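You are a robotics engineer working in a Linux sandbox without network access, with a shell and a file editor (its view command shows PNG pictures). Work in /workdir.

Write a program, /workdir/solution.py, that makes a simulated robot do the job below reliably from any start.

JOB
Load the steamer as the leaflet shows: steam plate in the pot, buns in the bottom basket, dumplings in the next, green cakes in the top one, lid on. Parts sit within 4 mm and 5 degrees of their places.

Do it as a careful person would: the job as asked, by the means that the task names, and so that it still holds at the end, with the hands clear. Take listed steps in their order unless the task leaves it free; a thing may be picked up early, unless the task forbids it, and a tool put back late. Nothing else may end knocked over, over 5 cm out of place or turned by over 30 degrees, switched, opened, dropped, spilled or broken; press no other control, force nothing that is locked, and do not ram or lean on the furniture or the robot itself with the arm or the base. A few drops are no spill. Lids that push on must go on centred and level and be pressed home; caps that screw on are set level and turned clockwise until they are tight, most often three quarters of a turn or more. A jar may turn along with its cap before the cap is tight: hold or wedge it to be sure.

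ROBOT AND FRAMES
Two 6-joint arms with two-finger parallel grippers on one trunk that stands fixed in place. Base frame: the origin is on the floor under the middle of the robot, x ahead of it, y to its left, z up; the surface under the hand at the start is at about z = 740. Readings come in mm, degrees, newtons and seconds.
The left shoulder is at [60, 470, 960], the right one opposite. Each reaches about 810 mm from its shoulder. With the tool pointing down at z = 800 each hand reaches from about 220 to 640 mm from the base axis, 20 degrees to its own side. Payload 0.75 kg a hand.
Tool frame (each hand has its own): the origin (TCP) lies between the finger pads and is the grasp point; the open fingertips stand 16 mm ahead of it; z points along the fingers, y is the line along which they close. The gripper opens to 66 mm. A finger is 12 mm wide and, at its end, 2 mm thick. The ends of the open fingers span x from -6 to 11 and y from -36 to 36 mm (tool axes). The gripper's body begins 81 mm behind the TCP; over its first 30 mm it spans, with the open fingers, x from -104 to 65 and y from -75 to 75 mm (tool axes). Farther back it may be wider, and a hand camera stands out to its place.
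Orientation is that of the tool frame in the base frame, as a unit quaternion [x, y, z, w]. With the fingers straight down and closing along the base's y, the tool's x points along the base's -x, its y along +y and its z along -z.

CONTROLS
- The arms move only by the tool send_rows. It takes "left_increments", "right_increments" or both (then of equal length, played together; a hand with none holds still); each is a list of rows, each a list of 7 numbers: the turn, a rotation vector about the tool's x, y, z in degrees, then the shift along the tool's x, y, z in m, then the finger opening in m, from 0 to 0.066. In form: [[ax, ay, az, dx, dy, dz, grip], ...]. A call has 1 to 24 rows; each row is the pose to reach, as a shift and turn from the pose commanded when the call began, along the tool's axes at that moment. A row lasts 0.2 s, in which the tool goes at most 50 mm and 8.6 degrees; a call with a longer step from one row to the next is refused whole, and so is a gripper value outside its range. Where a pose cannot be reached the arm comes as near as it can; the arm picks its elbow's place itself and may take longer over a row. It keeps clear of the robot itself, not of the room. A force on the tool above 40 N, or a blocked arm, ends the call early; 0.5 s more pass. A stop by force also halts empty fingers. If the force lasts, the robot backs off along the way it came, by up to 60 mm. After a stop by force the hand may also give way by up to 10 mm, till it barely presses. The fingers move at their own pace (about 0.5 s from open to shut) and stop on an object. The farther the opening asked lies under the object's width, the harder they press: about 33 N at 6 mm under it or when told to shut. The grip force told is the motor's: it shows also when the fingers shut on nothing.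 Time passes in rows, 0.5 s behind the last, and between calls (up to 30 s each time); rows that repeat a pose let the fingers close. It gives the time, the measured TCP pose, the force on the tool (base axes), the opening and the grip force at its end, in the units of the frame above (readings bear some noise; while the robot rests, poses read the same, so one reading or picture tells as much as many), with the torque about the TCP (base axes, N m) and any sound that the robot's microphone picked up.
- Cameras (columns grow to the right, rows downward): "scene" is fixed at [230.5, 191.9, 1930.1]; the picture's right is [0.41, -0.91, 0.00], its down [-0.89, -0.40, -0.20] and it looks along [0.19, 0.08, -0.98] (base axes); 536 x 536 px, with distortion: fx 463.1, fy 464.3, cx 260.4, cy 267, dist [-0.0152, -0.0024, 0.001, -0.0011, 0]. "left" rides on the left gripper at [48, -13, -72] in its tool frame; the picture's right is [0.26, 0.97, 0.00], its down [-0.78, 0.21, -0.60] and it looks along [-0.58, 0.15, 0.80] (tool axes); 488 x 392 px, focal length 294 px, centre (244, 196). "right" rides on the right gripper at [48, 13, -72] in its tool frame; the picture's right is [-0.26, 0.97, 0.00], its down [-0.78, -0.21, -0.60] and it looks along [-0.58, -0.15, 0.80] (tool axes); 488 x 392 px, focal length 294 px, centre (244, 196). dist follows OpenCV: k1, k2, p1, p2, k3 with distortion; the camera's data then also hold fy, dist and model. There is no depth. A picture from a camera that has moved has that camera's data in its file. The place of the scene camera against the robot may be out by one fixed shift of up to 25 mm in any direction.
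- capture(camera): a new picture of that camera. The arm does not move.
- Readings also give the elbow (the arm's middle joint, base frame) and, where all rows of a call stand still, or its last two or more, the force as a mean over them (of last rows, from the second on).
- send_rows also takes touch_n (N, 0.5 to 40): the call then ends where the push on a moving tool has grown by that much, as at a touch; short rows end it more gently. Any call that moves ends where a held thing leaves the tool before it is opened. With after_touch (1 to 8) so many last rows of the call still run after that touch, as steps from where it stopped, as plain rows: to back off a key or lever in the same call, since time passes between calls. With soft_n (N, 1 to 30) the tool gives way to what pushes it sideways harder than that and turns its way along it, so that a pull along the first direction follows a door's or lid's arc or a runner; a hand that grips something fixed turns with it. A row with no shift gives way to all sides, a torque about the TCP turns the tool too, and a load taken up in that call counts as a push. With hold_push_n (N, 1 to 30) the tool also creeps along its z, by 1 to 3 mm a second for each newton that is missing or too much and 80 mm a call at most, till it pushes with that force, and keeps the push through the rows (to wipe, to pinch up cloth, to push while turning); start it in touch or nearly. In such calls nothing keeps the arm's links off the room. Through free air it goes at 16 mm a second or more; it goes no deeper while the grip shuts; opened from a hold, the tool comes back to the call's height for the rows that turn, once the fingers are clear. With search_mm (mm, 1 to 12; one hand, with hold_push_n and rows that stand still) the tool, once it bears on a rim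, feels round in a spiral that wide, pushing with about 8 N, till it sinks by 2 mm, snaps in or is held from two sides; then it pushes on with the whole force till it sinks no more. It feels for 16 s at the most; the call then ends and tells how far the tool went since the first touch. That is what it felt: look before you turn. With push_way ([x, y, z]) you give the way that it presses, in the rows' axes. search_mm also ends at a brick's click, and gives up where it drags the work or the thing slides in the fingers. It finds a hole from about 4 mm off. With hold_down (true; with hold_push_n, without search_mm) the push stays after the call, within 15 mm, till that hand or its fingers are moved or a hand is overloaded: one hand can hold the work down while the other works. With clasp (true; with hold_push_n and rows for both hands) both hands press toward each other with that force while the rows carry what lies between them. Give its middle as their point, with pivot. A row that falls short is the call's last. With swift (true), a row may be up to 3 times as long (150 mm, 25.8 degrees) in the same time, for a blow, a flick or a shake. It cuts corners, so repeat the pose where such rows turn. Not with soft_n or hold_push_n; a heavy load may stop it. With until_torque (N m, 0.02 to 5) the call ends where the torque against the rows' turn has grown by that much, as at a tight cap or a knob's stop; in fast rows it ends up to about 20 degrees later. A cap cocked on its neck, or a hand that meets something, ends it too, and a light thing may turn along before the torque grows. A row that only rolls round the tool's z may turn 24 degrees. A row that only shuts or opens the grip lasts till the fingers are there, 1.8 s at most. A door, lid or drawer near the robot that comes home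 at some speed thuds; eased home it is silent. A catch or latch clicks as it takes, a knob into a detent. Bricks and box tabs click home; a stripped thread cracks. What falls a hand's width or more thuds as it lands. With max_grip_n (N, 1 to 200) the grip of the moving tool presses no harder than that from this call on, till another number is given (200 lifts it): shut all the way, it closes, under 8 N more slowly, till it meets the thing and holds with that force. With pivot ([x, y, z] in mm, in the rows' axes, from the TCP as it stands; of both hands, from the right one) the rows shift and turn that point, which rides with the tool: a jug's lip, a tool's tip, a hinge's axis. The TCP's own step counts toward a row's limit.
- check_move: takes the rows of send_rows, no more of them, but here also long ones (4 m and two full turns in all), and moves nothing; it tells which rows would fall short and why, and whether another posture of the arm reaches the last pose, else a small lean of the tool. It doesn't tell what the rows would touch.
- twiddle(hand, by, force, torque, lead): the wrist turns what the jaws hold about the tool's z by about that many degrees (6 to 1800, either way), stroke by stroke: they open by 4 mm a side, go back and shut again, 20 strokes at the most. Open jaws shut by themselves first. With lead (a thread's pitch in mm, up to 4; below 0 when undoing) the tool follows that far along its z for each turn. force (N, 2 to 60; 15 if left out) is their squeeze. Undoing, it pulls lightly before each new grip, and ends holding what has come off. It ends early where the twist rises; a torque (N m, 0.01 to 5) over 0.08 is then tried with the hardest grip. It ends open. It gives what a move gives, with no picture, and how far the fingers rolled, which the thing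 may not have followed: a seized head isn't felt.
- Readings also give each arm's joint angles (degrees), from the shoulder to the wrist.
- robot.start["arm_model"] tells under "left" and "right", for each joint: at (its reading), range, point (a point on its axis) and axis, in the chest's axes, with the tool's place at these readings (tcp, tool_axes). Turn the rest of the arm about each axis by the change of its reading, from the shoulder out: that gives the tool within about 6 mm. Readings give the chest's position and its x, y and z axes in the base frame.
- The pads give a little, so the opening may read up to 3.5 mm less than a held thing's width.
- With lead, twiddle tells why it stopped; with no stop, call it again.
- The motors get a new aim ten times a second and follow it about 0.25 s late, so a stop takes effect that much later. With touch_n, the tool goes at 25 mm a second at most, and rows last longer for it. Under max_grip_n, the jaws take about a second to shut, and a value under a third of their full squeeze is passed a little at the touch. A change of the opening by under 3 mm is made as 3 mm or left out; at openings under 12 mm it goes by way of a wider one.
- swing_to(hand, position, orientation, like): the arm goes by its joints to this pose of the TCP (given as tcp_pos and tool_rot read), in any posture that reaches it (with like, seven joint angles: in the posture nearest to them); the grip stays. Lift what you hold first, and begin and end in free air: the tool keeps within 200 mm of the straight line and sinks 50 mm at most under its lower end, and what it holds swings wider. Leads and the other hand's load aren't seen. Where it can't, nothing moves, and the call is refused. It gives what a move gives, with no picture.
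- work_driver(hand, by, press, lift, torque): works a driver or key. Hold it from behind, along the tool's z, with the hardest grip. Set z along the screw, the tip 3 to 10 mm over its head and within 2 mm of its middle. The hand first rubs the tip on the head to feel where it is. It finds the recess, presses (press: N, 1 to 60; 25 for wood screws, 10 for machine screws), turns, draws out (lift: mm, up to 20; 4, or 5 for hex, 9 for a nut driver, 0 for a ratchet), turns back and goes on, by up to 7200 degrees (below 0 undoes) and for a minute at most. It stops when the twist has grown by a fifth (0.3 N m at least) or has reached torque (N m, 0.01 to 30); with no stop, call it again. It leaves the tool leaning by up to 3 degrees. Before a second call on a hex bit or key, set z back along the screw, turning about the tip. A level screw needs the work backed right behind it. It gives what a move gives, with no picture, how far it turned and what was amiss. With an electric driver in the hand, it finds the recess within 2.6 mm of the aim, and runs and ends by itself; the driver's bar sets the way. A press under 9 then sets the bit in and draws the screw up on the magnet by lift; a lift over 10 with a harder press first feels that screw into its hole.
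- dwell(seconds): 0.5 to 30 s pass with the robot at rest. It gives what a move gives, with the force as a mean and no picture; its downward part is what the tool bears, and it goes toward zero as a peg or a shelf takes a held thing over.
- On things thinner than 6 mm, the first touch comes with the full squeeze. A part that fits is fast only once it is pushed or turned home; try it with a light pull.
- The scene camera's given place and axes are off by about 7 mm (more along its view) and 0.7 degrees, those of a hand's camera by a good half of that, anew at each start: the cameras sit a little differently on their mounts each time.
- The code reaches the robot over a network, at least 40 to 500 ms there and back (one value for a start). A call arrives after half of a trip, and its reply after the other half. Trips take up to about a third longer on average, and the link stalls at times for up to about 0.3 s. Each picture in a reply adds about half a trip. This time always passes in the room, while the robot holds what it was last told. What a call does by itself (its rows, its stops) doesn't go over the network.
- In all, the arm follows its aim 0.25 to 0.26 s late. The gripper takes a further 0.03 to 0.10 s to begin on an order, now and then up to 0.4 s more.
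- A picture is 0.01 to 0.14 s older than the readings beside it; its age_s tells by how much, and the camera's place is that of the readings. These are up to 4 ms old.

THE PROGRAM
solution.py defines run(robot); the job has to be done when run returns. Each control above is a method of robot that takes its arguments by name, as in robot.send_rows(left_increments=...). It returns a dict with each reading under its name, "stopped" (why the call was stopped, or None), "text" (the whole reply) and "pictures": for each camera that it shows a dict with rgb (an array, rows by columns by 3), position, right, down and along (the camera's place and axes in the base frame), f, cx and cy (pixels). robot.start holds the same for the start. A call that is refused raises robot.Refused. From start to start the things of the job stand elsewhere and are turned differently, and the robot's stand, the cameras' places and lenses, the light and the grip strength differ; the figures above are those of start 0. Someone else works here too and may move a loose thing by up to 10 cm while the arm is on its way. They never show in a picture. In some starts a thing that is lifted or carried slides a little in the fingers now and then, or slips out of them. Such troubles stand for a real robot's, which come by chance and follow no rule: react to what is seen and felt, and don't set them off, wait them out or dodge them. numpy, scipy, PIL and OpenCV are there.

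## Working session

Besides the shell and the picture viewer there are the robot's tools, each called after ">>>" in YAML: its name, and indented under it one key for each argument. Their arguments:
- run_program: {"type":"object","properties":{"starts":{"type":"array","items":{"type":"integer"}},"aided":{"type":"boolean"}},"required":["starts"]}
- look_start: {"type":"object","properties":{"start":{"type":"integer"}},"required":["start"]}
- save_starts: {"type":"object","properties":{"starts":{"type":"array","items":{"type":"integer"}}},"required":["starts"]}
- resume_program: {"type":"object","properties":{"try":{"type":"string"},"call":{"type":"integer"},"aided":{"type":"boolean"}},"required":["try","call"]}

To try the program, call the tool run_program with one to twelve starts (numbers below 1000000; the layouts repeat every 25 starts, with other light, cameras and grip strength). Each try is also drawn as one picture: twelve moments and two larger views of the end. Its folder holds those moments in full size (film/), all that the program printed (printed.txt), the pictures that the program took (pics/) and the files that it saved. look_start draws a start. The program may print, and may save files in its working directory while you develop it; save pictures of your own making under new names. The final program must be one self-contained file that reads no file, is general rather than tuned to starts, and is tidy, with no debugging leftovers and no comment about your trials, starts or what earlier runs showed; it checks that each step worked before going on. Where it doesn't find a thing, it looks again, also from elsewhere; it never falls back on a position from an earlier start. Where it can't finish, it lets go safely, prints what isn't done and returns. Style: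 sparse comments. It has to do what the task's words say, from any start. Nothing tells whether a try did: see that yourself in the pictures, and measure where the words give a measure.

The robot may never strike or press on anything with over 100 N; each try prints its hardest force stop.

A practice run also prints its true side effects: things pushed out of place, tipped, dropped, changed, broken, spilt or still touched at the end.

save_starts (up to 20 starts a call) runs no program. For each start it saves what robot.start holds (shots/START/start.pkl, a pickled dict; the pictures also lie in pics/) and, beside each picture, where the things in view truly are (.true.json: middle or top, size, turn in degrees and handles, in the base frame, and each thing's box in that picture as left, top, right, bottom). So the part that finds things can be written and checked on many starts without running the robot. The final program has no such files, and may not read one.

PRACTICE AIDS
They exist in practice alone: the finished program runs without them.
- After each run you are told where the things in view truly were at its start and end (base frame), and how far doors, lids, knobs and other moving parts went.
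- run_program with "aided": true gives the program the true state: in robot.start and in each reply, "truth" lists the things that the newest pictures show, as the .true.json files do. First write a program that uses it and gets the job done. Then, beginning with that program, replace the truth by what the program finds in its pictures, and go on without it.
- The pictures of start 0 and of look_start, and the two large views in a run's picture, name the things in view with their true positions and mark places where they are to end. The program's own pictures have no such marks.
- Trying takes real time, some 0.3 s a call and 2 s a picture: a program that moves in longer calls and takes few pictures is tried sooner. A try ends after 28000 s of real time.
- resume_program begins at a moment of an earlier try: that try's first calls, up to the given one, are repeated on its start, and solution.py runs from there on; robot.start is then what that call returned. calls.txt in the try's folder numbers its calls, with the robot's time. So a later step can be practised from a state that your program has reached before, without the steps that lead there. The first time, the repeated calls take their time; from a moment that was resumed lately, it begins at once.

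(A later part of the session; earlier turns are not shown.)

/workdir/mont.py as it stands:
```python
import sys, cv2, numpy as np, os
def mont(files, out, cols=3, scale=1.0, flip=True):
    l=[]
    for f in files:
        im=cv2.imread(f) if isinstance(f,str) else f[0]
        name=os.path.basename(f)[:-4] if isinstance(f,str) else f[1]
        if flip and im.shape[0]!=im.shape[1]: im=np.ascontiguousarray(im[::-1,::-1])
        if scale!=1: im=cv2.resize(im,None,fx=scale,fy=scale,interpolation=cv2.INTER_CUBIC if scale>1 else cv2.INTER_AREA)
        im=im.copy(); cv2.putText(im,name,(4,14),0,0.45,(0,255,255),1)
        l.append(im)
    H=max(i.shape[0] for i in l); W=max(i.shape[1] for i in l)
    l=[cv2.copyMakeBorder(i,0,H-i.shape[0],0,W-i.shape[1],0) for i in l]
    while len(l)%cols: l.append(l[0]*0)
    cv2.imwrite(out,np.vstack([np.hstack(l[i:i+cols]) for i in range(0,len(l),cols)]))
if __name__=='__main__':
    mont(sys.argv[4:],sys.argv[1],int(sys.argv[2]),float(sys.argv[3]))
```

```bash
cd /workdir; sed -n 1,330p src/e_job.py
```

```text
# ---------------------------------------------------------------- the job

# Tool poses that sweep each arm's side of the table: x, y, z, yaw, lean, roll.
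SURVEY = {
    'left': [(330, 700, 1010, 0, -12, 0), (400, 680, 1000, -30, -8, -15), (330, 600, 1020, -20, 10, 12),
             (430, 560, 1000, -55, 0, -20), (300, 480, 1020, 15, -15, -15), (380, 450, 1030, -25, 22, 10),
             (230, 400, 1020, -25, -18, 10), (420, 360, 1010, 0, 20, -18), (400, 280, 1000, 30, 0, -22),
             (330, 260, 1000, -20, 0, 22), (450, 220, 1010, -70, 0, 18), (300, 230, 1000, -60, -10, -15),
             (230, 130, 1000, -15, -20, 12), (370, 90, 1000, 15, 20, 0), (340, 40, 990, 45, 0, -20),
             (290, 50, 980, -50, -5, 20)],
    'right': [(250, -480, 1010, 20, -15, -10), (400, -480, 1010, 35, 0, -20), (520, -430, 1000, 45, 10, 15),
              (360, -450, 1000, 70, 0, 18), (480, -340, 1010, 50, 22, -10), (520, -260, 1000, 95, -5, -15),
              (400, -280, 1010, 10, 0, 20), (240, -280, 1010, 20, -18, -12), (330, -220, 1000, 60, 0, 20),
              (480, -160, 1010, 25, 25, -10), (400, -140, 1000, 60, 10, -22), (230, -100, 1000, 15, -20, -12),
              (370, -70, 1000, -5, 15, 12), (350, -50, 1010, 40, 22, -15), (300, -20, 1000, 15, 5, 22),
              (330, -100, 990, 80, -5, 10)]}
COUNT = {'pot': 1, 'lid': 1, 'basket': 3, 'plate': 1, **FOOD}
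# Where the leaflet puts things: height on the part below, and the foods' radius and first angle from the far handle.
SEAT = {('plate', 'pot'): 74., ('basket', 'pot'): 90., ('basket', 'basket'): 45., ('lid', 'basket'): 45.}
FLOOR = 12.
RINGS = {'bun': (41., 45.), 'dumpling': (44., 36.), 'cake': (44., 36.)}
# The tilt from which food falls back on its foot.
RIGHTS_ITSELF = {'bun': 55., 'dumpling': 20., 'cake': 35.}
EASY, BEARABLE = 22., 45.
TRIES = 9


class Place:
    """Where a thing is to be let go: on a part of the steamer, or freely on the table."""

    def __init__(self, kind, offset, base=None, yaw=None, tip=0.):
        self.kind, self.offset, self.base, self.yaw, self.tip = kind, np.array(offset, float), base, yaw, tip
        self.nudge, self.twist, self.misses = np.zeros(3), 0., 0

    def thing(self):
        return Thing(self.kind, self.offset + (self.base.pos if self.base else 0))

    def missed(self, thing):
        """Leads the next attempt against this one's error."""
        self.misses += 1
        off = (thing.pos - self.thing().pos) * [1, 1, 0]
        if norm(off) < 6:
            self.nudge = .6 * self.nudge - .4 * off
        if self.yaw is not None and abs(half_turn(thing.yaw - self.yaw)) < 10:
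            self.twist = .6 * self.twist - .4 * half_turn(thing.yaw - self.yaw)


def half_turn(angle):
    return (angle + 90) % 180 - 90


def apart(a, b):
    return norm((a.pos - b.pos)[:2])


class Job:
    def __init__(self, robot):
        self.robot, self.room = robot, Room()
        self.left, self.right = self.arms = Arm(robot, 'left'), Arm(robot, 'right')
        self.left.other, self.right.other = self.right, self.left
        self.active, self.stack = None, []
        self.dice = np.random.default_rng(1)
        self.to_do = ['steam plate', 'bottom basket', 'buns', 'middle basket', 'dumplings', 'top basket', 'cakes', 'lid']

    # ------------------------------------------------------------ moving about

    def rest(self, arm):
        return arm.joints(np.array([290., 560. * SIDE[arm.hand], 1060.]), tool(0))

    def travel(self, arm, q):
        if self.active not in (None, arm):
            self.travel(self.active, self.rest(self.active))
        self.active = arm
        if not arm.load:
            arm.opening = OPEN
        arm.follow(self.room.route(arm, q, self.room.things))

    def vantage(self, arm, thing, back, like, used):
        """Joints that show the thing, with the tool turned about as given and away from used lines of sight."""
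        yaw, lean, far = np.mgrid[0:360:15., -15:61:15., 1:3.1:.5].reshape(3, -1)
        rot, radius = tool(yaw, lean), thing.shape.radius
        aim = np.outer(far, [5 - .5 * radius, 0, back + radius])
        pos = thing.middle - np.einsum('nij,nj->ni', rot, aim)
        cost = self.room.rate(arm, pos, rot, [], OPEN, self.room.things, margin=10)
        cost += 5 * (far - 1) + (lean / 40) ** 2 + between(rot, arm.pose()[1] if like is None else like) / 40
        eye = pos + rot @ arm.mount()[0]
        for other in used:
            cost += 6 * ramp(unit(eye - thing.middle) @ unit(other - thing.middle), np.cos(.5), 1)
        order, skin = np.argsort(cost)[:25], thing.put(thing.shape.skin[::3] * [.9, .9, 1] + UP * 2)
        best = min(order, key=lambda i: cost[i] + 12 * hidden(skin, eye[i], self.room.but(thing)).mean())
        if cost[best] > 100:
            raise Trouble('the %s cannot be looked at' % thing.kind)
        return arm.joints(pos[best], rot[best])

    def view(self, arm, thing, back=70., like=None, used=()):
        self.travel(arm, self.vantage(arm, thing, back, like, used))
        return arm.look()

    def views(self, arm, thing, count, back=70.):
        views = []
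        for _ in range(count):
            views.append(self.view(arm, thing, back, used=[v.pos for v in views]))
        return views

    def nearer_arm(self, thing):
        return self.left if thing.pos[1] > 0 or (self.active is self.left and thing.pos[1] > -80) else self.right

    # ------------------------------------------------------------ mapping

    def sweep(self, arm, jitter=0.):
        views = []
        for station in SURVEY[arm.hand]:
            station = station + self.dice.uniform(-1, 1, 6) * jitter * [25, 25, 10, 10, 5, 5]
            q = arm.joints(station[:3], tool(*station[3:]))
            if in_range(q) and self.room.gaps(*body(arm, q[None], OPEN), self.room.things).min() > 25:
                self.travel(arm, q)
                views.append(arm.look())
        return views

    def spot_all(self, views):
        found = []
        for kind, count in COUNT.items():
            found += detect(kind, views, found, most=count)
        return found

    def align(self, arm, found, known):
        """Levels the arm's frame on the table and lays it over what the other arm has seen."""
        flat = [t for t in found if t.tilt < 6 and abs(self.room.off_board(t.pos)) > 15]
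        pairs = [(t.pos, k.pos) for t in found for k in known if t.kind == k.kind and norm(t.pos - k.pos) < 35]
        pairs, feet = np.reshape(pairs, (-1, 2, 3)), np.reshape([t.pos for t in flat], (-1, 3))

        def moved(points, v):
            rel = points - shoulder(arm.hand)
            pitched = rel + np.radians(v[1]) * np.cross(unit(np.cross(UP, rel)), rel)
            return shoulder(arm.hand) + pitched @ turn(UP * v[0]).T + v[2:]

        def errors(v):
            return np.r_[moved(feet, v)[:, 2] - self.room.level(feet),
                         (moved(pairs[:, 0], v) - pairs[:, 1])[:, :2].ravel() / 2, v / [1, .4, 8, 8, 6]]

        v = least_squares(errors, np.zeros(5), loss='soft_l1').x
        arm.cal[:2] += v[:2]
        arm.shift = arm.shift + v[2:]
        dbg('align', arm.hand, v, len(pairs), errors(v)[:len(feet)])

    def survey(self):
        for arm in self.arms[::-1]:
            arm.swing(self.rest(arm))
        views, features = {}, []
        for arm in self.arms:
            views[arm] = []
            for jitter in (0., 1., 1.):
                views[arm] += self.sweep(arm, jitter)
                points, doubt = calibrate(arm, views[arm])
                dbg('calibrated', arm.hand, len(points), float(doubt), arm.cal)
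                if doubt < .45:
                    break
            else:
                raise Trouble('the %s camera could not be calibrated' % arm.hand)
            features.append(points)
            arm.grey = table_grey(views[arm])
            for view in views[arm]:
                view.update()
            self.room.board = find_board(views[arm])
            self.align(arm, self.spot_all(views[arm]), self.room.things)
            for view in views[arm]:
                view.update()
            self.merge(arm, self.spot_all(views[arm]), views[arm])
        self.room.board = find_board(views[self.left] + views[self.right])
        self.room.extent = cv2.convexHull(np.float32([t.pos[:2] for t in self.room.things]))
        self.stack = self.stock('pot', 1)[:1]
        if not self.stack:
            raise Trouble('the pot cannot be found')
        self.room.leaflet = find_leaflet(np.vstack(features), self.stack[0])
        dbg('board', self.room.board, 'leaflet', self.room.leaflet)
        for t in self.room.things: dbg('thing', t.kind, t.middle, float(t.tilt), float(t.match), t.points, t.yaw)
        for kind, count in COUNT.items():
            self.stock(kind, count - (kind == 'pot'))

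    def merge(self, arm, found, views):
        for thing in found:
            twins = [t for t in self.room.things if clash(t, thing)]
            if not twins:
                self.room.things.append(thing)
                if thing.kind == 'basket':
                    thing.yaw = slat_direction(thing, facing(thing, views))
            elif twins[0].kind == thing.kind in ('plate', *FOOD) and thing.pos[1] * SIDE[arm.hand] > 0:
                twins[0].become(thing)

    def levels(self, kind):
        """The heights at which a thing of this kind can have come to lie."""
        top = [t for t in self.stack if t.kind != 'plate' or kind in FOOD][-1:]
        if kind in FOOD:
            return [z + k for z in [TABLE] + [t.pos[2] + FLOOR - BOARD / 2 for t in top] for k in (0, 20)]
        return [TABLE + 4, TABLE + 22] + [t.pos[2] + SEAT.get((kind, t.kind), 0) + 4 for t in top]

    def loose(self, kind):
        return [t for t in self.room.but(*self.stack) if t.kind == kind]

    def stock(self, kind, count):
        """The loose things of this kind, after a look all over the table if there are too few."""
        for arm in self.arms:
            missing = count - len(self.loose(kind))
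            if missing > 0:
                dbg('STOCK', kind, missing, arm.hand)
                views = self.sweep(arm, 1.)
                if self.stack and arm is self.left:
                    views += self.views(arm, self.stack[-1], 2)
                self.merge(arm, detect(kind, views, self.room.things, self.levels(kind), missing), views)
        return self.loose(kind)

    def lying_on(self, part):
        return [t for t in self.room.things if t.kind in FOOD and t.middle[2] > part.pos[2]
                and norm((t.middle - part.pos)[:2]) < part.shape.radius - 8]

    def refit(self, thing, views, least=.5, **spreads):
        """Updates the thing from the views. False if it is not there, None if they do not show its place."""
        seen = fit(thing, views, self.room.but(thing), **spreads)
        dbg('  refit', thing.kind, seen.middle, seen.middle - thing.middle, 'tilt', float(seen.tilt), 'match', float(seen.match), seen.points) if seen.points else None
        if seen.points < 20:
            return None
        if seen.match > least:
            thing.become(seen)
        return seen.match > least

    def search(self, thing):
        """Looks around for a thing that is no longer where it was, and drops it from the map if it is gone."""
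        dbg('SEARCH', thing.kind, thing.pos)
        arm, others, views = self.nearer_arm(thing), self.room.but(thing), []
        centre = Thing('lid', thing.pos)
        for _ in range(5):
            views.append(self.view(arm, centre, 100., used=[v.pos for v in views]))
            found = detect(thing.kind, views, others, self.levels(thing.kind)) if len(views) > 1 else []
            if found:
                thing.become(found[0])
                dbg('found', thing.middle, float(thing.tilt), float(found[0].match), found[0].points)
                close = self.views(self.nearer_arm(thing), thing, 3)
                seen = fit_tumbled(thing, close, others)
                dbg('examined', seen.middle, float(seen.tilt), float(seen.match), seen.points)
                if seen.match > .5:
                    thing.become(seen)
                    if thing.kind == 'basket':
                        thing.yaw = slat_direction(thing, close)
                    return
        self.room.things.remove(thing)
        raise Trouble('a %s is gone from its place' % thing.kind)

    # ------------------------------------------------------------ planning

    def pick_costs(self, arm, thing, things, roomy=(18, 8)):
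        pos, rot = around(thing, *grasps(thing)[:2], YAWS)
        ways, width = [-rot[..., 2] * APPROACH, UP * LIFT], GRIPS[thing.kind][2]
        return np.array([self.room.rate(arm, pos, rot, ways, min(width + k, OPEN), things + [thing]) for k in roomy])

    def put_costs(self, arm, place, things, pos, rot, yaws=YAWS):
        goal = place.thing()
        pos, rot = around(goal, *tipped(goal.shape, pos, rot, place.tip), yaws)
        return self.room.rate(arm, pos, rot, [UP * LIFT], GRIPS[goal.kind][2] + 7, things)

    def plan(self, arm, thing, place):
        """Cost, tool pose and opening of the best grasp that also serves at the place."""
        others, (pos, rot, cost) = self.room.but(thing), grasps(thing)
        pick = self.pick_costs(arm, thing, others) + cost[:, None]
        put = self.put_costs(arm, place, others, pos, rot, YAWS + (0 if place.yaw is None else place.yaw - thing.yaw))
        any_way = put.min(1, keepdims=True)
        if place.yaw is not None:
            any_way = np.minimum(any_way + 20, np.minimum(put, np.roll(put, len(YAWS) // 2, 1)))
        total = pick + any_way
        k, g, y = np.unravel_index(np.argmin(total), total.shape)
        pos, rot = around(thing, pos[g:g + 1], rot[g:g + 1], YAWS[y:y + 1])
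        dbg('  plan', arm.hand, thing.kind, 'grasp', int(g), 'yaw', float(YAWS[y]), 'cost', float(pick[k, g, y]), float(total[k, g, y]))
        return total[k, g, y], pos[0, 0], rot[0, 0], min(GRIPS[thing.kind][2] + (18, 8)[k], OPEN)

    def level_spots(self, radius):
        spots = GRID[::4, ::4].reshape(-1, 3)
        edge = self.room.off_board(spots)
        on_table = np.array([cv2.pointPolygonTest(self.room.extent, tuple(s[:2]), True) > 0 for s in spots])
        spots = spots[(edge < -28) | (on_table & (edge > radius + 8))]
        return spots + np.outer(self.room.level(spots), UP)

    def best_relay(self, thing, place, things, tip=0., drop=0.):
        """Cost, arm, place and food in the way for bringing the thing to where the left arm can take it on."""
        pos, rot, cost = grasps(Thing(thing.kind, thing.pos))
        final = self.put_costs(self.left, place, things, pos, rot).min(1) + cost
        pos, rot, cost = grasps(thing)
        spots = self.level_spots(thing.shape.radius)
        gaps = np.array([norm((spots - t.pos)[:, :2]) - t.shape.radius - 14 * (t.kind == 'pot')
                         for t in things]) - thing.shape.radius
        movable = [thing.kind not in FOOD and t.kind in FOOD and t in self.room.things for t in things]
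        cleared = (gaps < 10) & np.array(movable)[:, None]
        room = np.where(cleared, 99, gaps).min(0)
        crowding = np.where(room > 8, 8 * np.exp(-abs(room) / (60 if tumbled(thing) else 12)), np.inf)
        crowding += 6 * cleared.sum(0) + norm(spots - thing.pos) / 80
        best = np.inf, None, None, []
        for arm in self.arms:
            pick, tried = self.pick_costs(arm, thing, things).min((0, 2)) + cost, []
            far = np.array([norm((spots - shoulder(hand))[:, :2]) for hand in ('left', arm.hand)])
            for i in np.argsort(crowding + (np.maximum(far - 560, 0) ** 2).sum(0) / 2500):
                if len(tried) < 10 and pick.min() + crowding[i] < best[0] and all(norm(spots[i] - s) > 25 for s in tried):
                    tried.append(spots[i])
                    there = Place(thing.kind, spots[i] + UP * drop, tip=tip)
                    rest = list(itertools.compress(things, ~cleared[:, i]))
                    total = ((pick + self.put_costs(arm, there, rest, pos, rot).min(1)).min() + crowding[i]
                             + (self.pick_costs(self.left, Thing(thing.kind, spots[i]), rest, (18,)).min((0, 2)) + final).min())
                    if total < best[0]:
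                        best = total, arm, there, list(itertools.compress(things, cleared[:, i]))
        dbg('  relay', thing.kind, tip, drop, float(best[0]), best[1] and best[1].hand, best[2] and best[2].offset, [t.kind for t in best[3]])
        return best

    # ------------------------------------------------------------ handling

    def approach(self, arm, thing, place):
        """Brings the open fingers before the thing and measures it. Returns the tool pose and opening that grasp it."""
        cost, pos, rot, opening = self.plan(arm, thing, place)
        views = [self.view(arm, thing, like=rot, used=[pos - rot[..., 2] * APPROACH + rot @ arm.mount()[0]])]
        tilt = {'dumpling': 8., 'cake': 8.}.get(thing.kind, 2.)
        for attempt in range(5):
            before = thing.middle
            if not self.refit(thing, views[-1:], .4, side=7., up=2., tilt=tilt):
                self.search(thing)
                raise Trouble('the %s had been moved' % thing.kind)
            if attempt and norm(thing.middle - before) < 6:
                self.refit(thing, views[-2:], .4, side=3., up=3., tilt=tilt)
                pos = pos + thing.middle - before
                if norm(pos - arm.pose()[0] - rot[..., 2] * APPROACH) < 9:
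                    return pos, rot, opening
            if thing.kind == 'basket':
                thing.yaw = slat_direction(thing, views[-1:])
```

```bash
cd /workdir; sed -n 331,640p src/e_job.py; cat src/z_dev.py
```

```text
            for other in self.room.but(thing, *self.stack):
                if apart(other, thing) < 110 + thing.shape.radius:
                    if self.refit(other, views[-1:], .3, side=4., up=1.5, tilt=2.) is False:
                        self.confirm(other)
            cost, pos, rot, opening = self.plan(arm, thing, place)
            if cost > 4 * BEARABLE:
                raise Trouble('the %s cannot be grasped there' % thing.kind)
            self.travel(arm, arm.joints(pos - rot[..., 2] * APPROACH, rot))
            views.append(arm.look())
        raise Trouble('the %s does not keep still' % thing.kind)

    def confirm(self, thing):
        if not self.refit(thing, self.views(self.nearer_arm(thing), thing, 1), side=4., up=2., tilt=4.):
            self.search(thing)

    def take(self, arm, thing, place):
        pos, rot, opening = self.approach(arm, thing, place)
        radius, _, width, force = GRIPS[thing.kind]
        arm.set_fingers(opening)
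        arm.line(pos, rot)
        for _ in range(3):
            arm.set_fingers(0., max_grip_n=force)
            if arm.width < width + 2.5:
                break
            arm.lower(-2.)
        dbg('grasped', thing.kind, arm.width, (arm.pose()[0] - pos) @ rot)
        if not width - 3.3 < arm.width < width + 2.5:
            raise Trouble('the grasp missed the %s' % thing.kind)
        pos, rot = arm.taken_at = arm.pose()
        self.room.things.remove(thing)
        arm.load = Thing(thing.kind, (thing.pos - pos) @ rot, thing.axis @ rot)
        arm.load.pos[1] += radius * np.sign(arm.load.middle[1]) - arm.load.middle[1]
        arm.load.yaw = None if thing.yaw is None else thing.yaw - heading(rot)
        arm.grasp = arm.load.copy()
        self.check_load(arm, arm.look())  # dbg
        arm.line(pos + UP * LIFT, rot)

    def check_load(self, arm, view):
        """Refits the load, which can slide between the pads and swing about their line."""
        (pos, rot), guess = arm.pose(), arm.carried(arm.grasp)
        turns = rot.T * np.array([[1.], [1. if guess.kind == 'bun' else 4.], [1.]])
        modes = np.vstack([np.c_[rot.T * np.array([[3.], [.5], [3.]]), np.zeros((3, 3))],
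                           np.c_[np.cross(np.radians(turns), guess.middle - pos - rot @ PINCH), turns]])
        seen = fit(guess, [view], modes=modes)
        dbg('  load', (seen.middle - guess.middle) @ rot, 'axis', 57.3 * (seen.axis - guess.axis) @ rot, 'match', float(seen.match), seen.points, arm.width)
        if seen.points > 15 and seen.match > .4:
            arm.load.become(Thing(seen.kind, (seen.pos - pos) @ rot, seen.axis @ rot))

    def put_pose(self, arm, place, shift=0., keep=False):
        """The tool pose that stands the load on its place: the best one, or the one turned as now."""
        (pos, rot), held, goal = arm.pose(), arm.carried(arm.load), place.thing()
        pos, rot = ((pos - held.pos) @ upright(held.axis))[None], (upright(held.axis).T @ rot)[None]
        turned = heading(tipped(goal.shape, pos, rot, place.tip)[1][0])
        yaws, extra = heading(arm.pose()[1]) - turned + (np.zeros(1) if keep else np.arange(-180, 180, 5.)), 0
        if place.yaw is not None:
            twist = half_turn(place.yaw + place.twist - arm.load.yaw - heading(arm.pose()[1]))
            extra = 0 if keep else 20 * (np.arange(-180, 180, 5) % 180 != 0)
            yaws = yaws + (0 if keep and abs(twist) > 15 else twist)
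        if not keep:
            cost = self.put_costs(arm, place, self.room.things, pos, rot, yaws)[0] + extra
            dbg('  put', float(cost.min()))
            if cost.min() > 4 * BEARABLE:
                raise Trouble('the %s cannot be put down as it is held' % held.kind)
            yaws = yaws[[np.argmin(cost)]]
        pos, rot = around(goal, *tipped(goal.shape, pos, rot, place.tip), yaws)
        return pos[0, 0] + place.nudge + shift, rot[0, 0]

    def put(self, arm, thing, place):
        food, shift = thing.kind in FOOD, 0.
        self.check_load(arm, arm.look())
        pos, rot = self.put_pose(arm, place)
        self.travel(arm, arm.joints(pos + UP * LIFT, rot))
        view = arm.look()
        self.check_load(arm, view)
        if place.base and food:
            seen = fit(place.base, [view], self.room.but(place.base) + [arm.carried(arm.load)], side=2., up=.7, tilt=.3)
            dbg('  base', seen.pos - place.base.pos, float(seen.match), seen.points)
            if seen.points > 40 and seen.match > .5:
                shift = seen.pos - place.base.pos
        hover, within = (6., .8) if food else (17., .6)
        for first in (True, False):
            pos, rot = self.put_pose(arm, place, shift, keep=True)
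            q = arm.raised(arm.joints(pos, rot), hover)
            if first:
                arm.line(*arm.pose(q))
                self.check_load(arm, arm.look())
            elif place.base:
                arm.settle(q, within, arm.load.pos)
        arm.lower(arm.pose()[0][2] - pos[2] + (.5 if food else 2.5))
        dbg('  down', arm.carried(arm.load).pos - place.thing().pos, float(arm.carried(arm.load).tilt))
        self.release(arm, thing, None if place.tip else place.thing())

    def release(self, arm, thing, there=None):
        thing.become(there or arm.carried(arm.load))
        thing.yaw = None if arm.load.yaw is None else arm.load.yaw + heading(arm.pose()[1])
        self.room.things.append(thing)
        arm.load = None
        self.back_off(arm, thing)

    def back_off(self, arm, thing):
        arm.set_fingers(min(GRIPS[thing.kind][2] + (7 if thing.kind in FOOD else 14), OPEN))
        pos, rot = arm.pose()
        for way in (UP * LIFT, -rot[:, 2] * LIFT, UP * LIFT / 2):
            if in_range(arm.joints(pos + way, rot), .08):
                return arm.line(pos + way, rot, 8.)

    def transfer(self, arm, thing, place):
        dbg('TRANSFER', arm.hand, thing.kind, thing.pos, place.thing().pos, place.tip)
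        try:
            self.take(arm, thing, place)
            self.put(arm, thing, place)
        except Trouble as trouble:
            dbg('failed:', trouble)
            self.recover(arm, thing, isinstance(trouble, Slip))
            raise

    def recover(self, arm, thing, slipped):
        """Frees the hand after a transfer went wrong: puts the load back, or looks where it fell."""
        if not arm.load:
            if arm.opening < OPEN:
                self.back_off(arm, thing)
            return
        if not slipped:
            try:
                pos, rot = arm.taken_at
                self.travel(arm, arm.joints(pos + UP * LIFT, rot))
                arm.line(pos, rot, 8.)
            except Trouble as trouble:
                print('while putting back:', trouble)
        below = Thing(thing.kind, arm.carried(arm.load).middle)
        floors = [t.pos[2] + (FLOOR if thing.kind in FOOD else t.shape.height)
                  for t in self.stack if apart(t, below) < t.shape.radius]
        below.pos[2] = max(floors + [self.room.level(below.pos)])
        self.release(arm, thing, below)
        self.search(thing)

    def relay(self, thing, place, to_beat=np.inf, reserved=()):
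        """Sets the thing down where the left arm gets at it well, unless that costs more than given.

        Food that has tumbled is turned towards upright on the way.
        """
        ways, things = [(0., 0.)], self.room.but(thing) + list(reserved)
        if tumbled(thing):
            most = RIGHTS_ITSELF[thing.kind]
            ways += [(most / 2, 0.), (most, 0.), (most, 10.), (most, 22.), (min(thing.tilt, 90.), 0.), (thing.tilt, 0.)]
        options = []
        for tip, drop in ways:
            options.append(self.best_relay(thing, place, things, tip, drop))
            if options[-1][0] < BEARABLE:
                break
        cost, arm, there, in_way = min(options, key=lambda option: option[0])
        if min(cost, to_beat) > 3 * BEARABLE:
            raise Trouble('the %s is out of reach' % thing.kind)
        if cost >= to_beat:
            return False
        for piece in in_way:
            self.set_aside(piece, [there.thing()])
        overturned = tumbled(thing)
        self.transfer(arm, thing, there)
        if overturned:
            self.search(thing)
        return True

    def set_aside(self, piece, reserved=()):
        self.relay(piece, Place(piece.kind, UP * 270, self.stack[0]), reserved=reserved)

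    def bring(self, thing, place):
        for relays in range(4):
            direct = self.plan(self.left, thing, place)[0]
            if direct < EASY or (relays and not tumbled(thing)) or not self.relay(thing, place, direct):
                break
        self.transfer(self.left, thing, place)

    # ------------------------------------------------------------ the leaflet's steps

    def measure(self, part, count):
        """Fits a part on the steamer from fresh views, and the pot in case it was pushed."""
        pot, views = self.stack[0], self.views(self.left, part, count)
        seen = fit(pot, views, self.room.but(pot), side=2., up=.5, tilt=.1)
        dbg('  pot', seen.pos - pot.pos, float(seen.match), seen.points)
        if seen.points > 100 and seen.match > .6 and apart(seen, pot) > 1:
            shift = (seen.pos - pot.pos) * [1, 1, 0]
            for thing in self.stack:
                thing.pos = thing.pos + shift
        if not self.refit(part, views, side=3., up=3., tilt=1.5):
            self.search(part)
        elif part.kind == 'basket':
            part.yaw = slat_direction(part, views)
        return views

    def seated(self, part, place):
        self.measure(part, 4)
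        off = max(apart(part, self.stack[0]), apart(part, place.base))
        twist = 0 if place.yaw is None else abs(half_turn(part.yaw - place.yaw))
        dbg('SEATED', part.kind, part.pos - place.thing().pos, 'pot', (part.pos - self.stack[0].pos)[:2], float(part.tilt), float(twist))
        slack = min(place.misses, 3)
        return (off < 2.4 + .4 * slack and twist < 2.8 + .5 * slack
                and abs(part.pos[2] - place.thing().pos[2]) < 3 + .3 * slack and part.tilt < 1.5 + .3 * slack)

    def seat(self, kind, base):
        """Sets a part on the steamer, if need be again, till it is measured to sit in its place."""
        pot, part = self.stack[0], None
        to_axis = (pot.pos - base.pos) * [1, 1, 0]
        place = Place(kind, UP * SEAT[kind, base.kind] + to_axis / max(norm(to_axis), 1), base,
                      pot.yaw if kind == 'basket' else None)
        for _ in range(TRIES):
            try:
                if part not in self.room.things:
                    if not (self.stock(kind, 1) or self.stock(kind, 1)):
                        break
                    part = min(self.loose(kind), key=lambda t: apart(t, pot))
                for piece in self.lying_on(part):
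                    self.set_aside(piece)
                self.bring(part, place)
                if self.seated(part, place):
                    self.room.things = self.room.but(*self.lying_on(base))
                    self.stack.append(part)
                    return part
                place.missed(part)
            except Trouble as trouble:
                print('trying again:', trouble)
        raise Trouble('the %s could not be seated' % kind)

    def inspect(self, basket):
        """Measures the basket and all that lies in it."""
        views = self.views(self.left, basket, 2)
        if not self.refit(basket, views, side=1.5, up=1., tilt=.3):
            raise Trouble('the steamer is not where it was')
        for piece in self.lying_on(basket):
            if self.refit(piece, views, .6, side=3., up=1.5, tilt=1. if piece.kind == 'bun' else 4.) is False:
                self.search(piece)

    def next_move(self, basket, kind, places):
        """The piece to move next and its place in the basket, or None when all lie right."""
        pieces, inside = self.loose(kind), self.lying_on(basket)
        for piece in inside:
            place = min(places, key=lambda p: apart(p.thing(), piece))
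            dbg('  lies', piece.kind, piece.pos - place.thing().pos, float(piece.tilt), place.misses)
            crowded = any(apart(place.thing(), other) < 1.9 * piece.shape.radius for other in inside if other is not piece)
            if piece.kind != kind or (crowded and apart(place.thing(), piece) > 12):
                return piece, None
        for piece in sorted(inside, key=lambda t: -min(apart(p.thing(), t) for p in places)):
            place = min(places, key=lambda p: apart(p.thing(), piece))
            if (apart(place.thing(), piece) > 2.5 + .5 * place.misses or piece.tilt > 12
                    or piece.pos[2] - place.thing().pos[2] > 5):
                place.missed(piece)
                return piece, place
        for place in places:
            if all(apart(place.thing(), piece) > 12 for piece in inside):
                return min([t for t in pieces if t not in inside], key=lambda t: norm(t.pos - shoulder('left'))), place

    def fill(self, basket, kind):
        """Lays the food in its ring, the far places first."""
        pot, (radius, first) = self.stack[0], RINGS[kind]
        yaw = pot.yaw + half_turn(basket.yaw - pot.yaw) / 2 + first
        slots = circle(FOOD[kind]) @ turn(UP * yaw).T * radius + UP * FLOOR + (pot.pos - basket.pos) * [.5, .5, 0]
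        places = [Place(kind, s, basket) for s in sorted(slots, key=lambda s: -norm(basket.pos + s - shoulder('left')))]
        for attempt in range(2 * TRIES + len(places)):
            try:
                if attempt:
                    self.inspect(basket)
                if all(len(self.stock(kind, len(places))) < len(places) for _ in range(2)):
                    break
                move = self.next_move(basket, kind, places)
                if not move:
                    return
                self.bring(*move) if move[1] else self.set_aside(move[0])
            except Trouble as trouble:
                print('trying again:', trouble)
        raise Trouble('the %ss could not be laid in their places' % kind)

    def load(self):
        self.survey()
        pot = base = self.stack[0]
        pot.yaw = handle_direction(pot, self.measure(pot, 4))
        dbg('pot', pot.pos, float(pot.yaw))
        self.seat('plate', pot)
        self.to_do.pop(0)
        for kind in FOOD:
            base = self.seat('basket', base)
            self.to_do.pop(0)
            self.fill(base, kind)
            self.to_do.pop(0)
        self.seat('lid', base)
        self.to_do.pop(0)

    def park(self):
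        if self.active:
            self.travel(self.active, self.rest(self.active))


def run(robot):
    job = Job(robot)
    for work in (job.load, job.park):
        try:
            work()
        except Trouble as trouble:
            print('stopped:', trouble)
    print('not done: ' + ', '.join(job.to_do) if job.to_do else 'the steamer is loaded')


# dev logging
import pickle as _pk, time as _time, traceback as _tb, sys as _sys
_FITS, _JOB = [], []
class _Spy:
    def __init__(s, robot):
        s._r = robot; s.start = robot.start; s.Refused = robot.Refused; s.log = [('start', {}, s._strip(robot.start))]
    def _strip(s, r):
        r = dict(r)
        if r.get('pictures'): r['pictures'] = {k: {a: b for a, b in v.items() if a != 'rgb'} for k, v in r['pictures'].items()}
        return r
    def __getattr__(s, name):
        def call(**k):
            try: r = getattr(s._r, name)(**k)
            except s.Refused as e:
                s.log.append((name, k, {'refused': str(e)})); raise
            s.log.append((name, k, s._strip(r))); return r
        return call
_look, _fit, _init = Arm.look, fit, Job.__init__
def _spy_look(arm):
    v = _look(arm); v.index = len(SPY.log) - 1; return v
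def _spy_init(job, robot):
    _init(job, robot); _JOB.append(job)
def fit(thing, views, others=(), *a, **k):
    k.update(zip(('side', 'up', 'tilt'), a)); out = _fit(thing, views, others, **k); t = lambda o: (o.kind, o.pos.copy(), o.axis.copy())
    _FITS.append(dict(call=len(SPY.log), by=_sys._getframe(1).f_code.co_name + '<' + _sys._getframe(2).f_code.co_name, guess=t(thing), views=[(v.index, v.arm.hand, v.width) for v in views], others=[t(o) for o in others], k=k, out=t(out), match=out.match, points=out.points))
    return out
Arm.look, Job.__init__ = _spy_look, _spy_init
_run = run
def run(robot, where='.'):
    global SPY
    SPY = spy = _Spy(robot); t = _time.time(); c = _time.process_time()
    try: _run(spy)
    except Exception: print(_tb.format_exc()[-330:]); _NOTES.append(_tb.format_exc())
    finally:
        if where == '.':
            _pk.dump(spy.log, open('log.pkl', 'wb'))
            open('notes.txt', 'w').write('\n'.join(_NOTES))
        _pk.dump(dict(fits=_FITS, arms={a.hand: (a.cal, a.shift, a.grey) for a in _JOB[0].arms}), open(where + '/fits.pkl', 'wb'))
        print('calls', len(spy.log), 'real', round(_time.time() - t), 'cpu', round(_time.process_time() - c))
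```

```bash
cd /workdir; cat dev.py ev.py mock.py; ls runs | tail -30; ls runs/014_start0
```

```text
"""Offline helpers: load the sources and recorded runs."""
import glob, pickle, json, sys, os, time
import numpy as np, cv2
np.set_printoptions(precision=2, suppress=True, linewidth=200)
from mont import mont
SRC = sorted(glob.glob('/workdir/src/[a-y]_*.py'))
for _f in SRC: exec(compile(open(_f).read(), _f, 'exec'))
def loadlog(run):
    log = pickle.load(open(f'{run}/log.pkl', 'rb'))
    files = [f for f in sorted(glob.glob(f'{run}/pics/*.png'), key=lambda f: int(os.path.basename(f).split('_')[0])) if not os.path.basename(f).startswith('000')]
    caps = [e for e in log if e[0] == 'capture']
    for e, f in zip(caps, files):
        assert e[1]['camera'] in f
        e[2]['pictures'][e[1]['camera']]['file'] = f
    return log
def withrgb(p):
    return dict(p, rgb=np.ascontiguousarray(cv2.imread(p['file'])[..., ::-1]))
class Fake:
    def __init__(s, log): s.start = log[0][2]
def survey(run):
    log = loadlog(run); out = {}
    for h in ('left', 'right'):
        a = Arm(Fake(log), h)
        out[h] = a, [View(a, withrgb(e[2]['pictures'][h])) for e in log if e[0] == 'capture' and e[1]['camera'] == h]
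    truth = {(t['name'], tuple(t['centre'])): t for e in log for t in e[2].get('truth') or []}
    return out, list(truth.values())
def draw(view, things, k=1., crop=None):
    im = cv2.resize(view.rgb[..., ::-1], None, fx=k, fy=k, interpolation=cv2.INTER_CUBIC).copy()
    for t in things:
        if unit(t.middle - view.pos) @ view.axes[:, 2] < .3: continue
        for pts, col, own in curves(t, view):
            px = view.project(pts); ok = sample(view.free, px) > .9
            if ok.any(): ok[ok] = ~hidden(pts[ok], view.pos, [o for o in things if o is not t] + [t] * own)
            for p in (px[ok] + .5) * k - .5: cv2.circle(im, tuple((p * 16).astype(int)), 14, (255, 0, 255) if col else (0, 255, 255), -1, cv2.LINE_AA, 4)
    if crop is not None:
        c = ((view.project(crop[0][None])[0] + .5) * k).astype(int); r = crop[1]
        im = cv2.getRectSubPix(im, (2 * r, 2 * r), tuple(map(float, c)))
    return np.ascontiguousarray(im[::-1, ::-1])
KIND = lambda n: [k for k in ('pot', 'plate', 'basket', 'lid', 'bun', 'dumpling', 'cake', 'board') if k in n][0]
class End(BaseException): pass
class Replay:
    class Refused(Exception): pass
    def __init__(s, run, stop=None):
        s.log = loadlog(run); s.start = s.log[0][2]; s.i = 1; s.stop = stop or len(s.log)
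    def __getattr__(s, name):
        def call(**k):
            if s.i >= s.stop or s.log[s.i][0] != name: raise End('%d %s' % (s.i, name))
            r = dict(s.log[s.i][2]); s.i += 1
            if 'refused' in r: raise s.Refused(r['refused'])
            if r.get('pictures'): r['pictures'] = {h: withrgb(p) for h, p in r['pictures'].items()}
            return r
        return call
def replay(run, stop=None, fn='load'):
    r = Replay(run, stop); job = Job(r)
    try: getattr(job, fn)()
    except End as e: print('end', e)
    except Trouble as e: print('trouble', e)
    return job
def spy_fits(run, stop=None):
    """Replays a run; returns job and list of (call index, guess, views, others, kwargs, result)."""
    global fit
    r = Replay(run, stop); job = Job(r); fits = []; real = fit
    def spy(thing, views, others=(), **k):
        out = real(thing, views, others, **k); fits.append((r.i, thing.copy(), list(views), [o.copy() for o in others], k, out)); return out
    fit = spy
    try: job.load()
    except (End, Trouble) as e: print('end', e)
    fit = real
    return job, fits
class Run:
    def __init__(s, run):
        s.name = run; s.log = loadlog(run); d = pickle.load(open(run + '/fits.pkl', 'rb')); s.fits = d['fits']; s.arms = {}
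        for h, (cal, shift, grey) in d['arms'].items():
            a = s.arms[h] = Arm(Fake(s.log), h); a.cal, a.shift, a.grey = cal, shift, grey
        s.first = next(i for i, e in enumerate(s.log) if e[0] == 'capture' and e[1]['camera'] == 'right')
    def view(s, index, hand=None, width=None):
        hand = s.log[index][1]['camera']; a = s.arms[hand]
        a.width = width or next(e[2][hand + '_gripper_width'] for e in s.log[index::-1] if hand + '_gripper_width' in e[2])
        v = View(a, withrgb(s.log[index][2]['pictures'][hand])); v.index = index; return v
    def case(s, f):
        return Thing(*f['guess']), [s.view(*v) for v in f['views']], [Thing(*o) for o in f['others']], f['k'], Thing(*f['out'])
"""Compare measured seats with the truth in aided logs."""
import sys, pickle, re, numpy as np
np.set_printoptions(precision=1, suppress=True, linewidth=200)
KIND = lambda n: [k for k in ('pot', 'plate', 'basket', 'lid', 'bun', 'dumpling', 'cake', 'board') if k in n][0]
RINGS = {'bun': (41., 45., 4), 'dumpling': (44., 36., 5), 'cake': (44., 36., 5)}
def final(run):
    """Last truth of what is in the steamer, by level."""
    log = pickle.load(open(run + '/log.pkl', 'rb')); pot = None; levels = {}; parts = {}
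    for i, e in enumerate(log):
        T = e[2].get('truth') or []
        if e[0] != 'capture': continue
        for t in T:
            if KIND(t['name']) == 'pot': pot = t
        if pot is None: continue
        near = [t for t in T if np.hypot(*(np.array(t['centre'][:2]) - pot['centre'][:2])) < 75 and t['centre'][2] < 1000]
        for t in near:
            k = KIND(t['name']); z = t['centre'][2]
            if k in ('plate', 'lid'): parts[k] = (t, pot)
            if k == 'basket' and abs((z - 856 + 22) % 45 - 22) < 3: parts['b%d' % round((z - 856) / 45)] = (t, pot)
        for lv in range(3):
            b = parts.get('b%d' % lv)
            food = [t for t in near if KIND(t['name']) in RINGS and 0 < t['foot_top_z'][0] - (830 + 45 * lv) < 20]
            if b and food and len(food) >= len(levels.get(lv, ([],))[0]): levels[lv] = (food, b[0], pot)
    return parts, levels
if __name__ == '__main__':
    for run in sys.argv[1:]:
        parts, levels = final(run); out = [run[5:]]
        for k in ('plate', 'b0', 'b1', 'b2', 'lid'):
            if k in parts:
                t, p = parts[k]; d = np.array(t['centre']) - p['centre']
                out.append('%s %d,%d t%d' % (k, d[0], d[1], t['tilt']) + (' y%d' % ((t['yaw'] - p['yaw'] + 90) % 180 - 90) if k[0] == 'b' else ''))
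            else: out.append(k + ' MISSING')
        print(' | '.join(out)); out = []
        for lv, (food, b, p) in sorted(levels.items()):
            o = []
            for t in food:
                r, a0, n = RINGS[KIND(t['name'])]; a = np.radians(p['yaw'] + a0 + np.arange(n) * 360 / n)
                d = np.array(t['centre'][:2]) - b['centre'][:2] - r * np.c_[np.cos(a), np.sin(a)]
                o.append('%.1f' % np.hypot(*d.T).min() + ('/t%d' % t['tilt'] if t['tilt'] > 1 else ''))
            out.append('%s: %s' % (','.join(sorted({KIND(t['name']) for t in food})), ' '.join(o)))
        print('     ', ' | '.join(out))
"""Kinematic stand-in for the simulator, to exercise the job's logic. usage: mock.py start [seed slip]"""
import sys, dev
from dev import *
start = sys.argv[1]; seed = int(sys.argv[2]) if len(sys.argv) > 2 else 0; SLIP = float(sys.argv[3]) if len(sys.argv) > 3 else 0
rng = np.random.default_rng(seed)
things, board, leaflet, extent, first = pickle.load(open('tmp/map_%s.pkl' % start, 'rb'))
def make():
    out = []
    for k, p, a, y in things: t = Thing(k, p, a); t.yaw = y; out.append(t)
    return out
W = Room(); W.things, W.board, W.leaflet = make(), board, leaflet
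W.things[0].yaw = -30. if start != '13' else -3.
def fall(t, random=False):
    m = t.middle; tilt = t.tilt
    if t.kind in FOOD:
        if random: tilt = rng.choice([0, 90, 180] if t.kind != 'bun' else [0, 180]); t.axis = circle(36)[rng.integers(36)]; m = m + rng.normal(size=3) * 15
        side = unit(t.axis * [1, 1, 0])
        lim = {'bun': (70, 70), 'dumpling': (35, 140), 'cake': (50, 125)}[t.kind]
        t.axis = UP if tilt < lim[0] else -UP if tilt >= lim[1] else side
    else: t.axis = UP
    z = W.level(m)
    for o in W.things:
        d = norm((o.pos - m)[:2])
        if o is not t and o.kind not in FOOD and d < o.shape.radius and o.pos[2] < m[2]:
            z = max(z, o.pos[2] + (SEAT.get((t.kind, o.kind), 0) if t.kind not in FOOD else {'basket': 12, 'lid': 24}.get(o.kind, 3)))
    t.pos = m - t.axis * t.shape.height / 2
    t.pos = t.pos + UP * (z - t.put(t.shape.dome if t.kind in FOOD else t.shape.skin)[:, 2].min())
class Robot:
    class Refused(Exception): pass
    start = first; calls = 0; worst = 0
    def __init__(s): s.held = {}; s.w = dict(left=66., right=66.)
    def reply(s, stopped=None):
        s.calls += 1; return dict(stopped=stopped)
    def swing_to(s, hand, position, orientation):
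        s.q[hand] = s.cmd[hand] = inverse(hand, np.array(position), Rot.from_quat(orientation).as_matrix()); return s.reply()
    def send_rows(s, max_grip_n=None, **k):
        (name, rows), = k.items(); h = name.split('_')[0]; p0, r0 = forward(h, s.cmd[h]); assert len(rows) <= 24
        for row in np.array(rows):
            p, r = p0 + r0 @ row[3:6] * 1000, r0 @ turn(row[:3]); s.q[h] = s.cmd[h] = inverse(h, p, r)
            if h in s.held:
                t, lp, la, ly = s.held[h]; t.pos, t.axis = p + r @ lp, r @ la
                if ly is not None: t.yaw = ly + heading(r)
                if row[6] > .001: del s.held[h]; t.pos = t.pos + rng.normal(size=3) * .9; fall(t)
                elif rng.random() < SLIP:
                    del s.held[h]; fall(t, True); s.w[h] = 0; print('   (slip %s -> %s tilt %.0f)' % (t.kind, t.middle.round(), t.tilt)); return s.reply('stopped: the held thing left the tool; x')
            if h not in s.held:
                if row[6] < .001 and s.w[h] > 0:
                    s.w[h] = 0
                    for t in W.things[1:]:
                        rad, hh, w, _ = GRIPS[t.kind]; rel = p + r @ PINCH - t.pos - t.axis * hh
                        if abs(norm(rel) - rad) < 7: s.held[h] = t, (t.pos - p) @ r, t.axis @ r, None if t.yaw is None else t.yaw - heading(r); s.w[h] = w - .5; break
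                elif row[6] > .001: s.w[h] = row[6] * 1000
            load = s.held[h][0] if h in s.held else None
            g = W.gaps(*body(arms[h], s.q[h][None], max(s.w[h], 12)), W.but(load)).min()
            if g < -3.5: print('   (hand gap %.1f at %s)' % (g, p.round()))
        return s.reply()
robot = Robot(); job = Job(robot); arms = {a.hand: a for a in job.arms}
robot.q = {h: a.q for h, a in arms.items()}; robot.cmd = dict(robot.q)
def note(arm, reply): arm.q, arm.width = robot.q[arm.hand], robot.w[arm.hand]
Arm.note = note; Arm.play = lambda arm, q: (np.zeros(6), np.zeros(6))
class Shot:
    def __init__(s, arm): s.pos = arm.camera(arm.q)[0]; s.axes = arm.camera(arm.q)[1]; robot.calls += 1
    def sees(s, t): return unit(t.middle - s.pos) @ s.axes[:, 2] > .75 and norm(t.middle - s.pos) < 600
Arm.look = lambda arm: Shot(arm)
def true(t, reach):
    c = [o for o in W.things if o.kind == t.kind and norm(o.middle - t.middle) < reach]
    return min(c, key=lambda o: norm(o.middle - t.middle)) if c else None
def seen_as(o):
    t = o.copy(); t.match, t.points = .8, 200; return t
def fit(t, views, others=(), **k):
    o = true(t, 16); out = t.copy(); out.points = 200 * any(v.sees(t) for v in views)
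    return seen_as(o) if o and out.points and o.axis @ t.axis > .8 else out
def fit_tumbled(t, views, others): return seen_as(true(t, 16)) if true(t, 16) else t.copy()
def detect(kind, views, others, levels=(TABLE,), most=1):
    return [seen_as(o) for o in W.things if o.kind == kind and any(v.sees(o) for v in views) and not any(clash(o, k) for k in others) and (o.pos[2] < 790 or abs(o.middle[2] - np.array(levels) - 15).min() < 20)][:most]
dev.fit, dev.fit_tumbled, dev.detect = fit, fit_tumbled, detect
dev.slat_direction = lambda t, v: true(t, 16).yaw; dev.handle_direction = lambda t, v: W.things[0].yaw
def survey():
    for a in job.arms: a.swing(job.rest(a))
    r = job.room; r.things, r.board, r.leaflet, r.extent = make(), board, leaflet, extent; job.stack = r.things[:1]
job.survey = survey
t0 = time.time()
try: job.load(); job.park()
except Trouble as e: print('STOPPED', e)
finally: open('tmp/mock_%s.txt' % start, 'w').write('\n'.join(n for n in dev._NOTES if '   follow' not in n and '   route' not in n))
puts = [float(n.split()[-1]) for n in dev._NOTES if ' put ' in n]
print(start, 'left', job.to_do, 'calls', robot.calls, 'transfers', sum('TRANSFER' in n for n in dev._NOTES), 'worst puts', sorted(puts)[-3:], '%.0fs' % (time.time() - t0))
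009_start20
009_start23
009_start24
009_start3
009_start6
010_start0
010_start1
010_start4
011_start0
011_start1
011_start4
012_start0
013_start0
013_start1
013_start10
013_start13
013_start14
013_start16
013_start17
013_start20
013_start24
013_start3
013_start4
013_start6
014_start0
014_start1
014_start14
014_start17
014_start20
014_start3
calls.txt
film
film.png
fits.pkl
log.pkl
notes.txt
pics
printed.txt
solution.py
```

View /workdir/runs/014_start0/film.png

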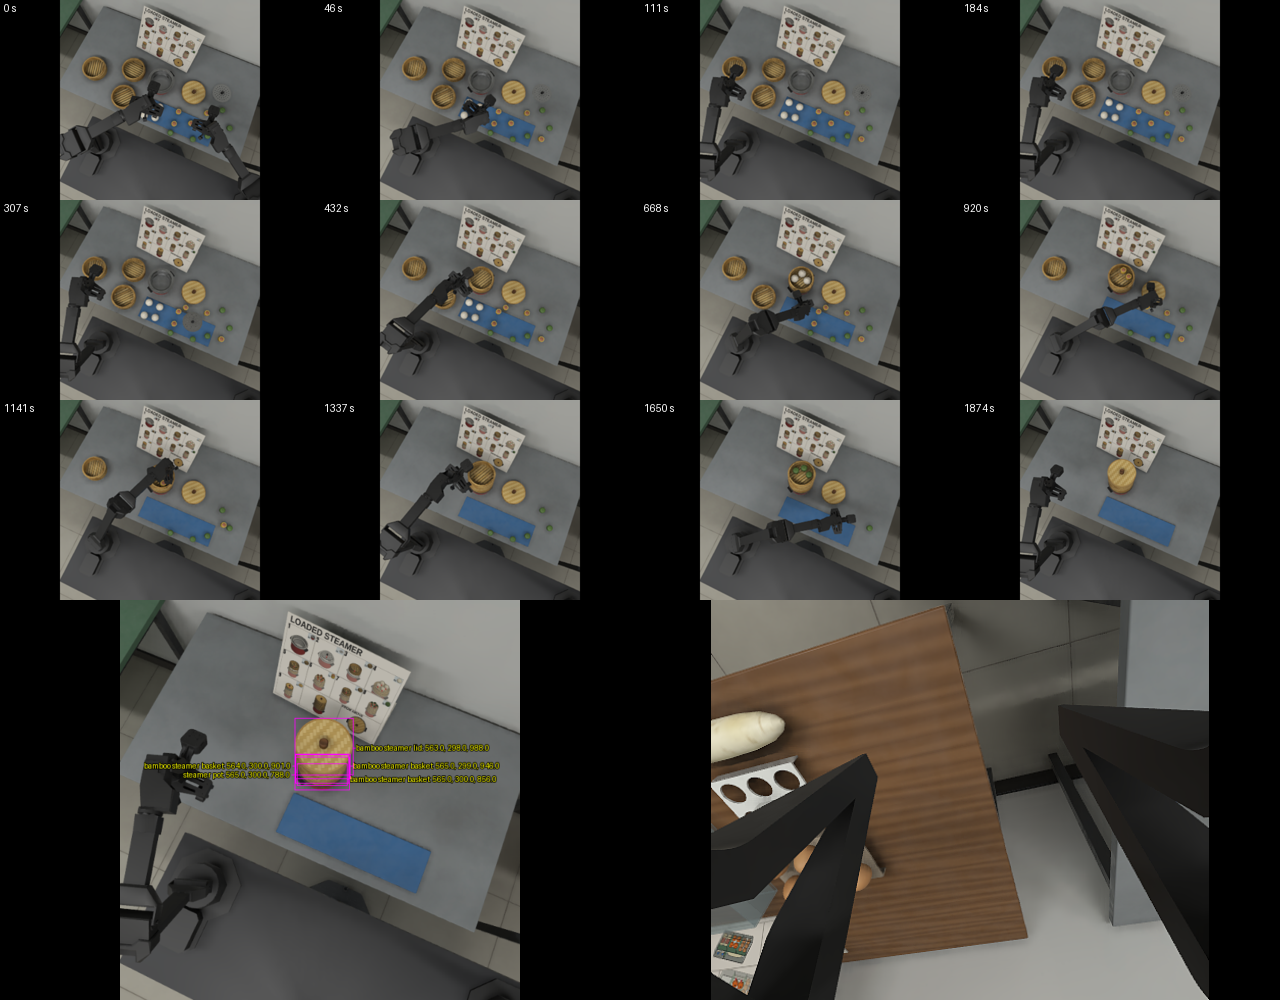

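```bash
cd /workdir; for s in 0 1 3 14 17 20; do echo "== $s"; cat runs/014_start$s/printed.txt | cut -c1-200 | head -30; done; python3 ev.py runs/014_start*
```

```text
== 0
trying again: the dumpling had been moved
the steamer is loaded
calls 808 real 2376 cpu 140
== 1
trying again: the bun had been moved
trying again: the lid slipped out of the fingers
trying again: no clear way for the left arm
trying again: no clear way for the left arm
trying again: no clear way for the left arm
trying again: no clear way for the left arm
trying again: no clear way for the left arm
trying again: no clear way for the left arm
trying again: the lid slipped out of the fingers
trying again: no clear way for the left arm
stopped: the lid could not be seated
not done: lid
calls 1137 real 3142 cpu 211
== 3
trying again: the basket cannot be put down as it is held
trying again: the basket cannot be put down as it is held
trying again: the basket cannot be put down as it is held
trying again: the basket cannot be put down as it is held
stopped: the basket could not be seated
not done: top basket, cakes, lid
calls 1209 real 3198 cpu 212
== 14
trying again: no clear way for the left arm
trying again: no clear way for the left arm
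trying again: no clear way for the left arm
the steamer is loaded
calls 946 real 2695 cpu 177
== 17
trying again: the bun is out of reach
trying again: the bun is out of reach
trying again: the bun is out of reach
trying again: the bun is out of reach
trying again: the bun had been moved
trying again: the bun had been moved
stopped: the basket could not be seated
not done: middle basket, dumplings, top basket, cakes, lid
calls 719 real 2327 cpu 196
== 20
trying again: a plate is gone from its place
stopped: the plate could not be seated
not done: steam plate, bottom basket, buns, middle basket, dumplings, top basket, cakes, lid
calls 308 real 934 cpu 79
014_start0 | plate 0,-1 t0 | b0 0,0 t0 y2 | b1 -1,0 t0 y0 | b2 0,-1 t0 y1 | lid MISSING
      bun: 0.7 1.5 0.7 2.0 | dumpling: 1.4 1.2 0.6 1.1 2.1 | cake: 1.6 0.8 0.5 0.1
014_start1 | plate 0,-1 t0 | b0 -1,1 t0 y1 | b1 -3,1 t0 y2 | b2 -1,0 t0 y3 | lid MISSING
      bun: 2.8 1.5 2.4 0.9 | dumpling: 3.2 3.3 2.3 2.8 0.2 | cake: 2.3 0.5
014_start14 | plate 1,-1 t0 | b0 -1,0 t0 y5 | b1 -2,2 t0 y2 | b2 -2,0 t0 y4 | lid MISSING
      bun: 2.4 2.0 1.4 0.9 | dumpling: 2.0 0.5 2.3 1.3 2.0 | cake: 2.3 1.5
014_start17 | plate 2,0 t0 | b0 -2,1 t0 y-1 | b1 0,2 t0 y5 | b2 1,3 t3 y3 | lid MISSING
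      bun: 2.7 3.3 4.4 2.6 | bun: 3.3/t8
014_start20 | plate -60,31 t0 | b0 MISSING | b1 MISSING | b2 MISSING | lid MISSING
      
014_start3 | plate 1,0 t0 | b0 -2,2 t0 y0 | b1 -2,3 t0 y4 | b2 -1,3 t0 y0 | lid MISSING
      bun: 4.8 0.7 5.1 1.6 | dumpling: 2.8 1.3 1.4 1.8 3.3 | dumpling: 1.5/t2
```

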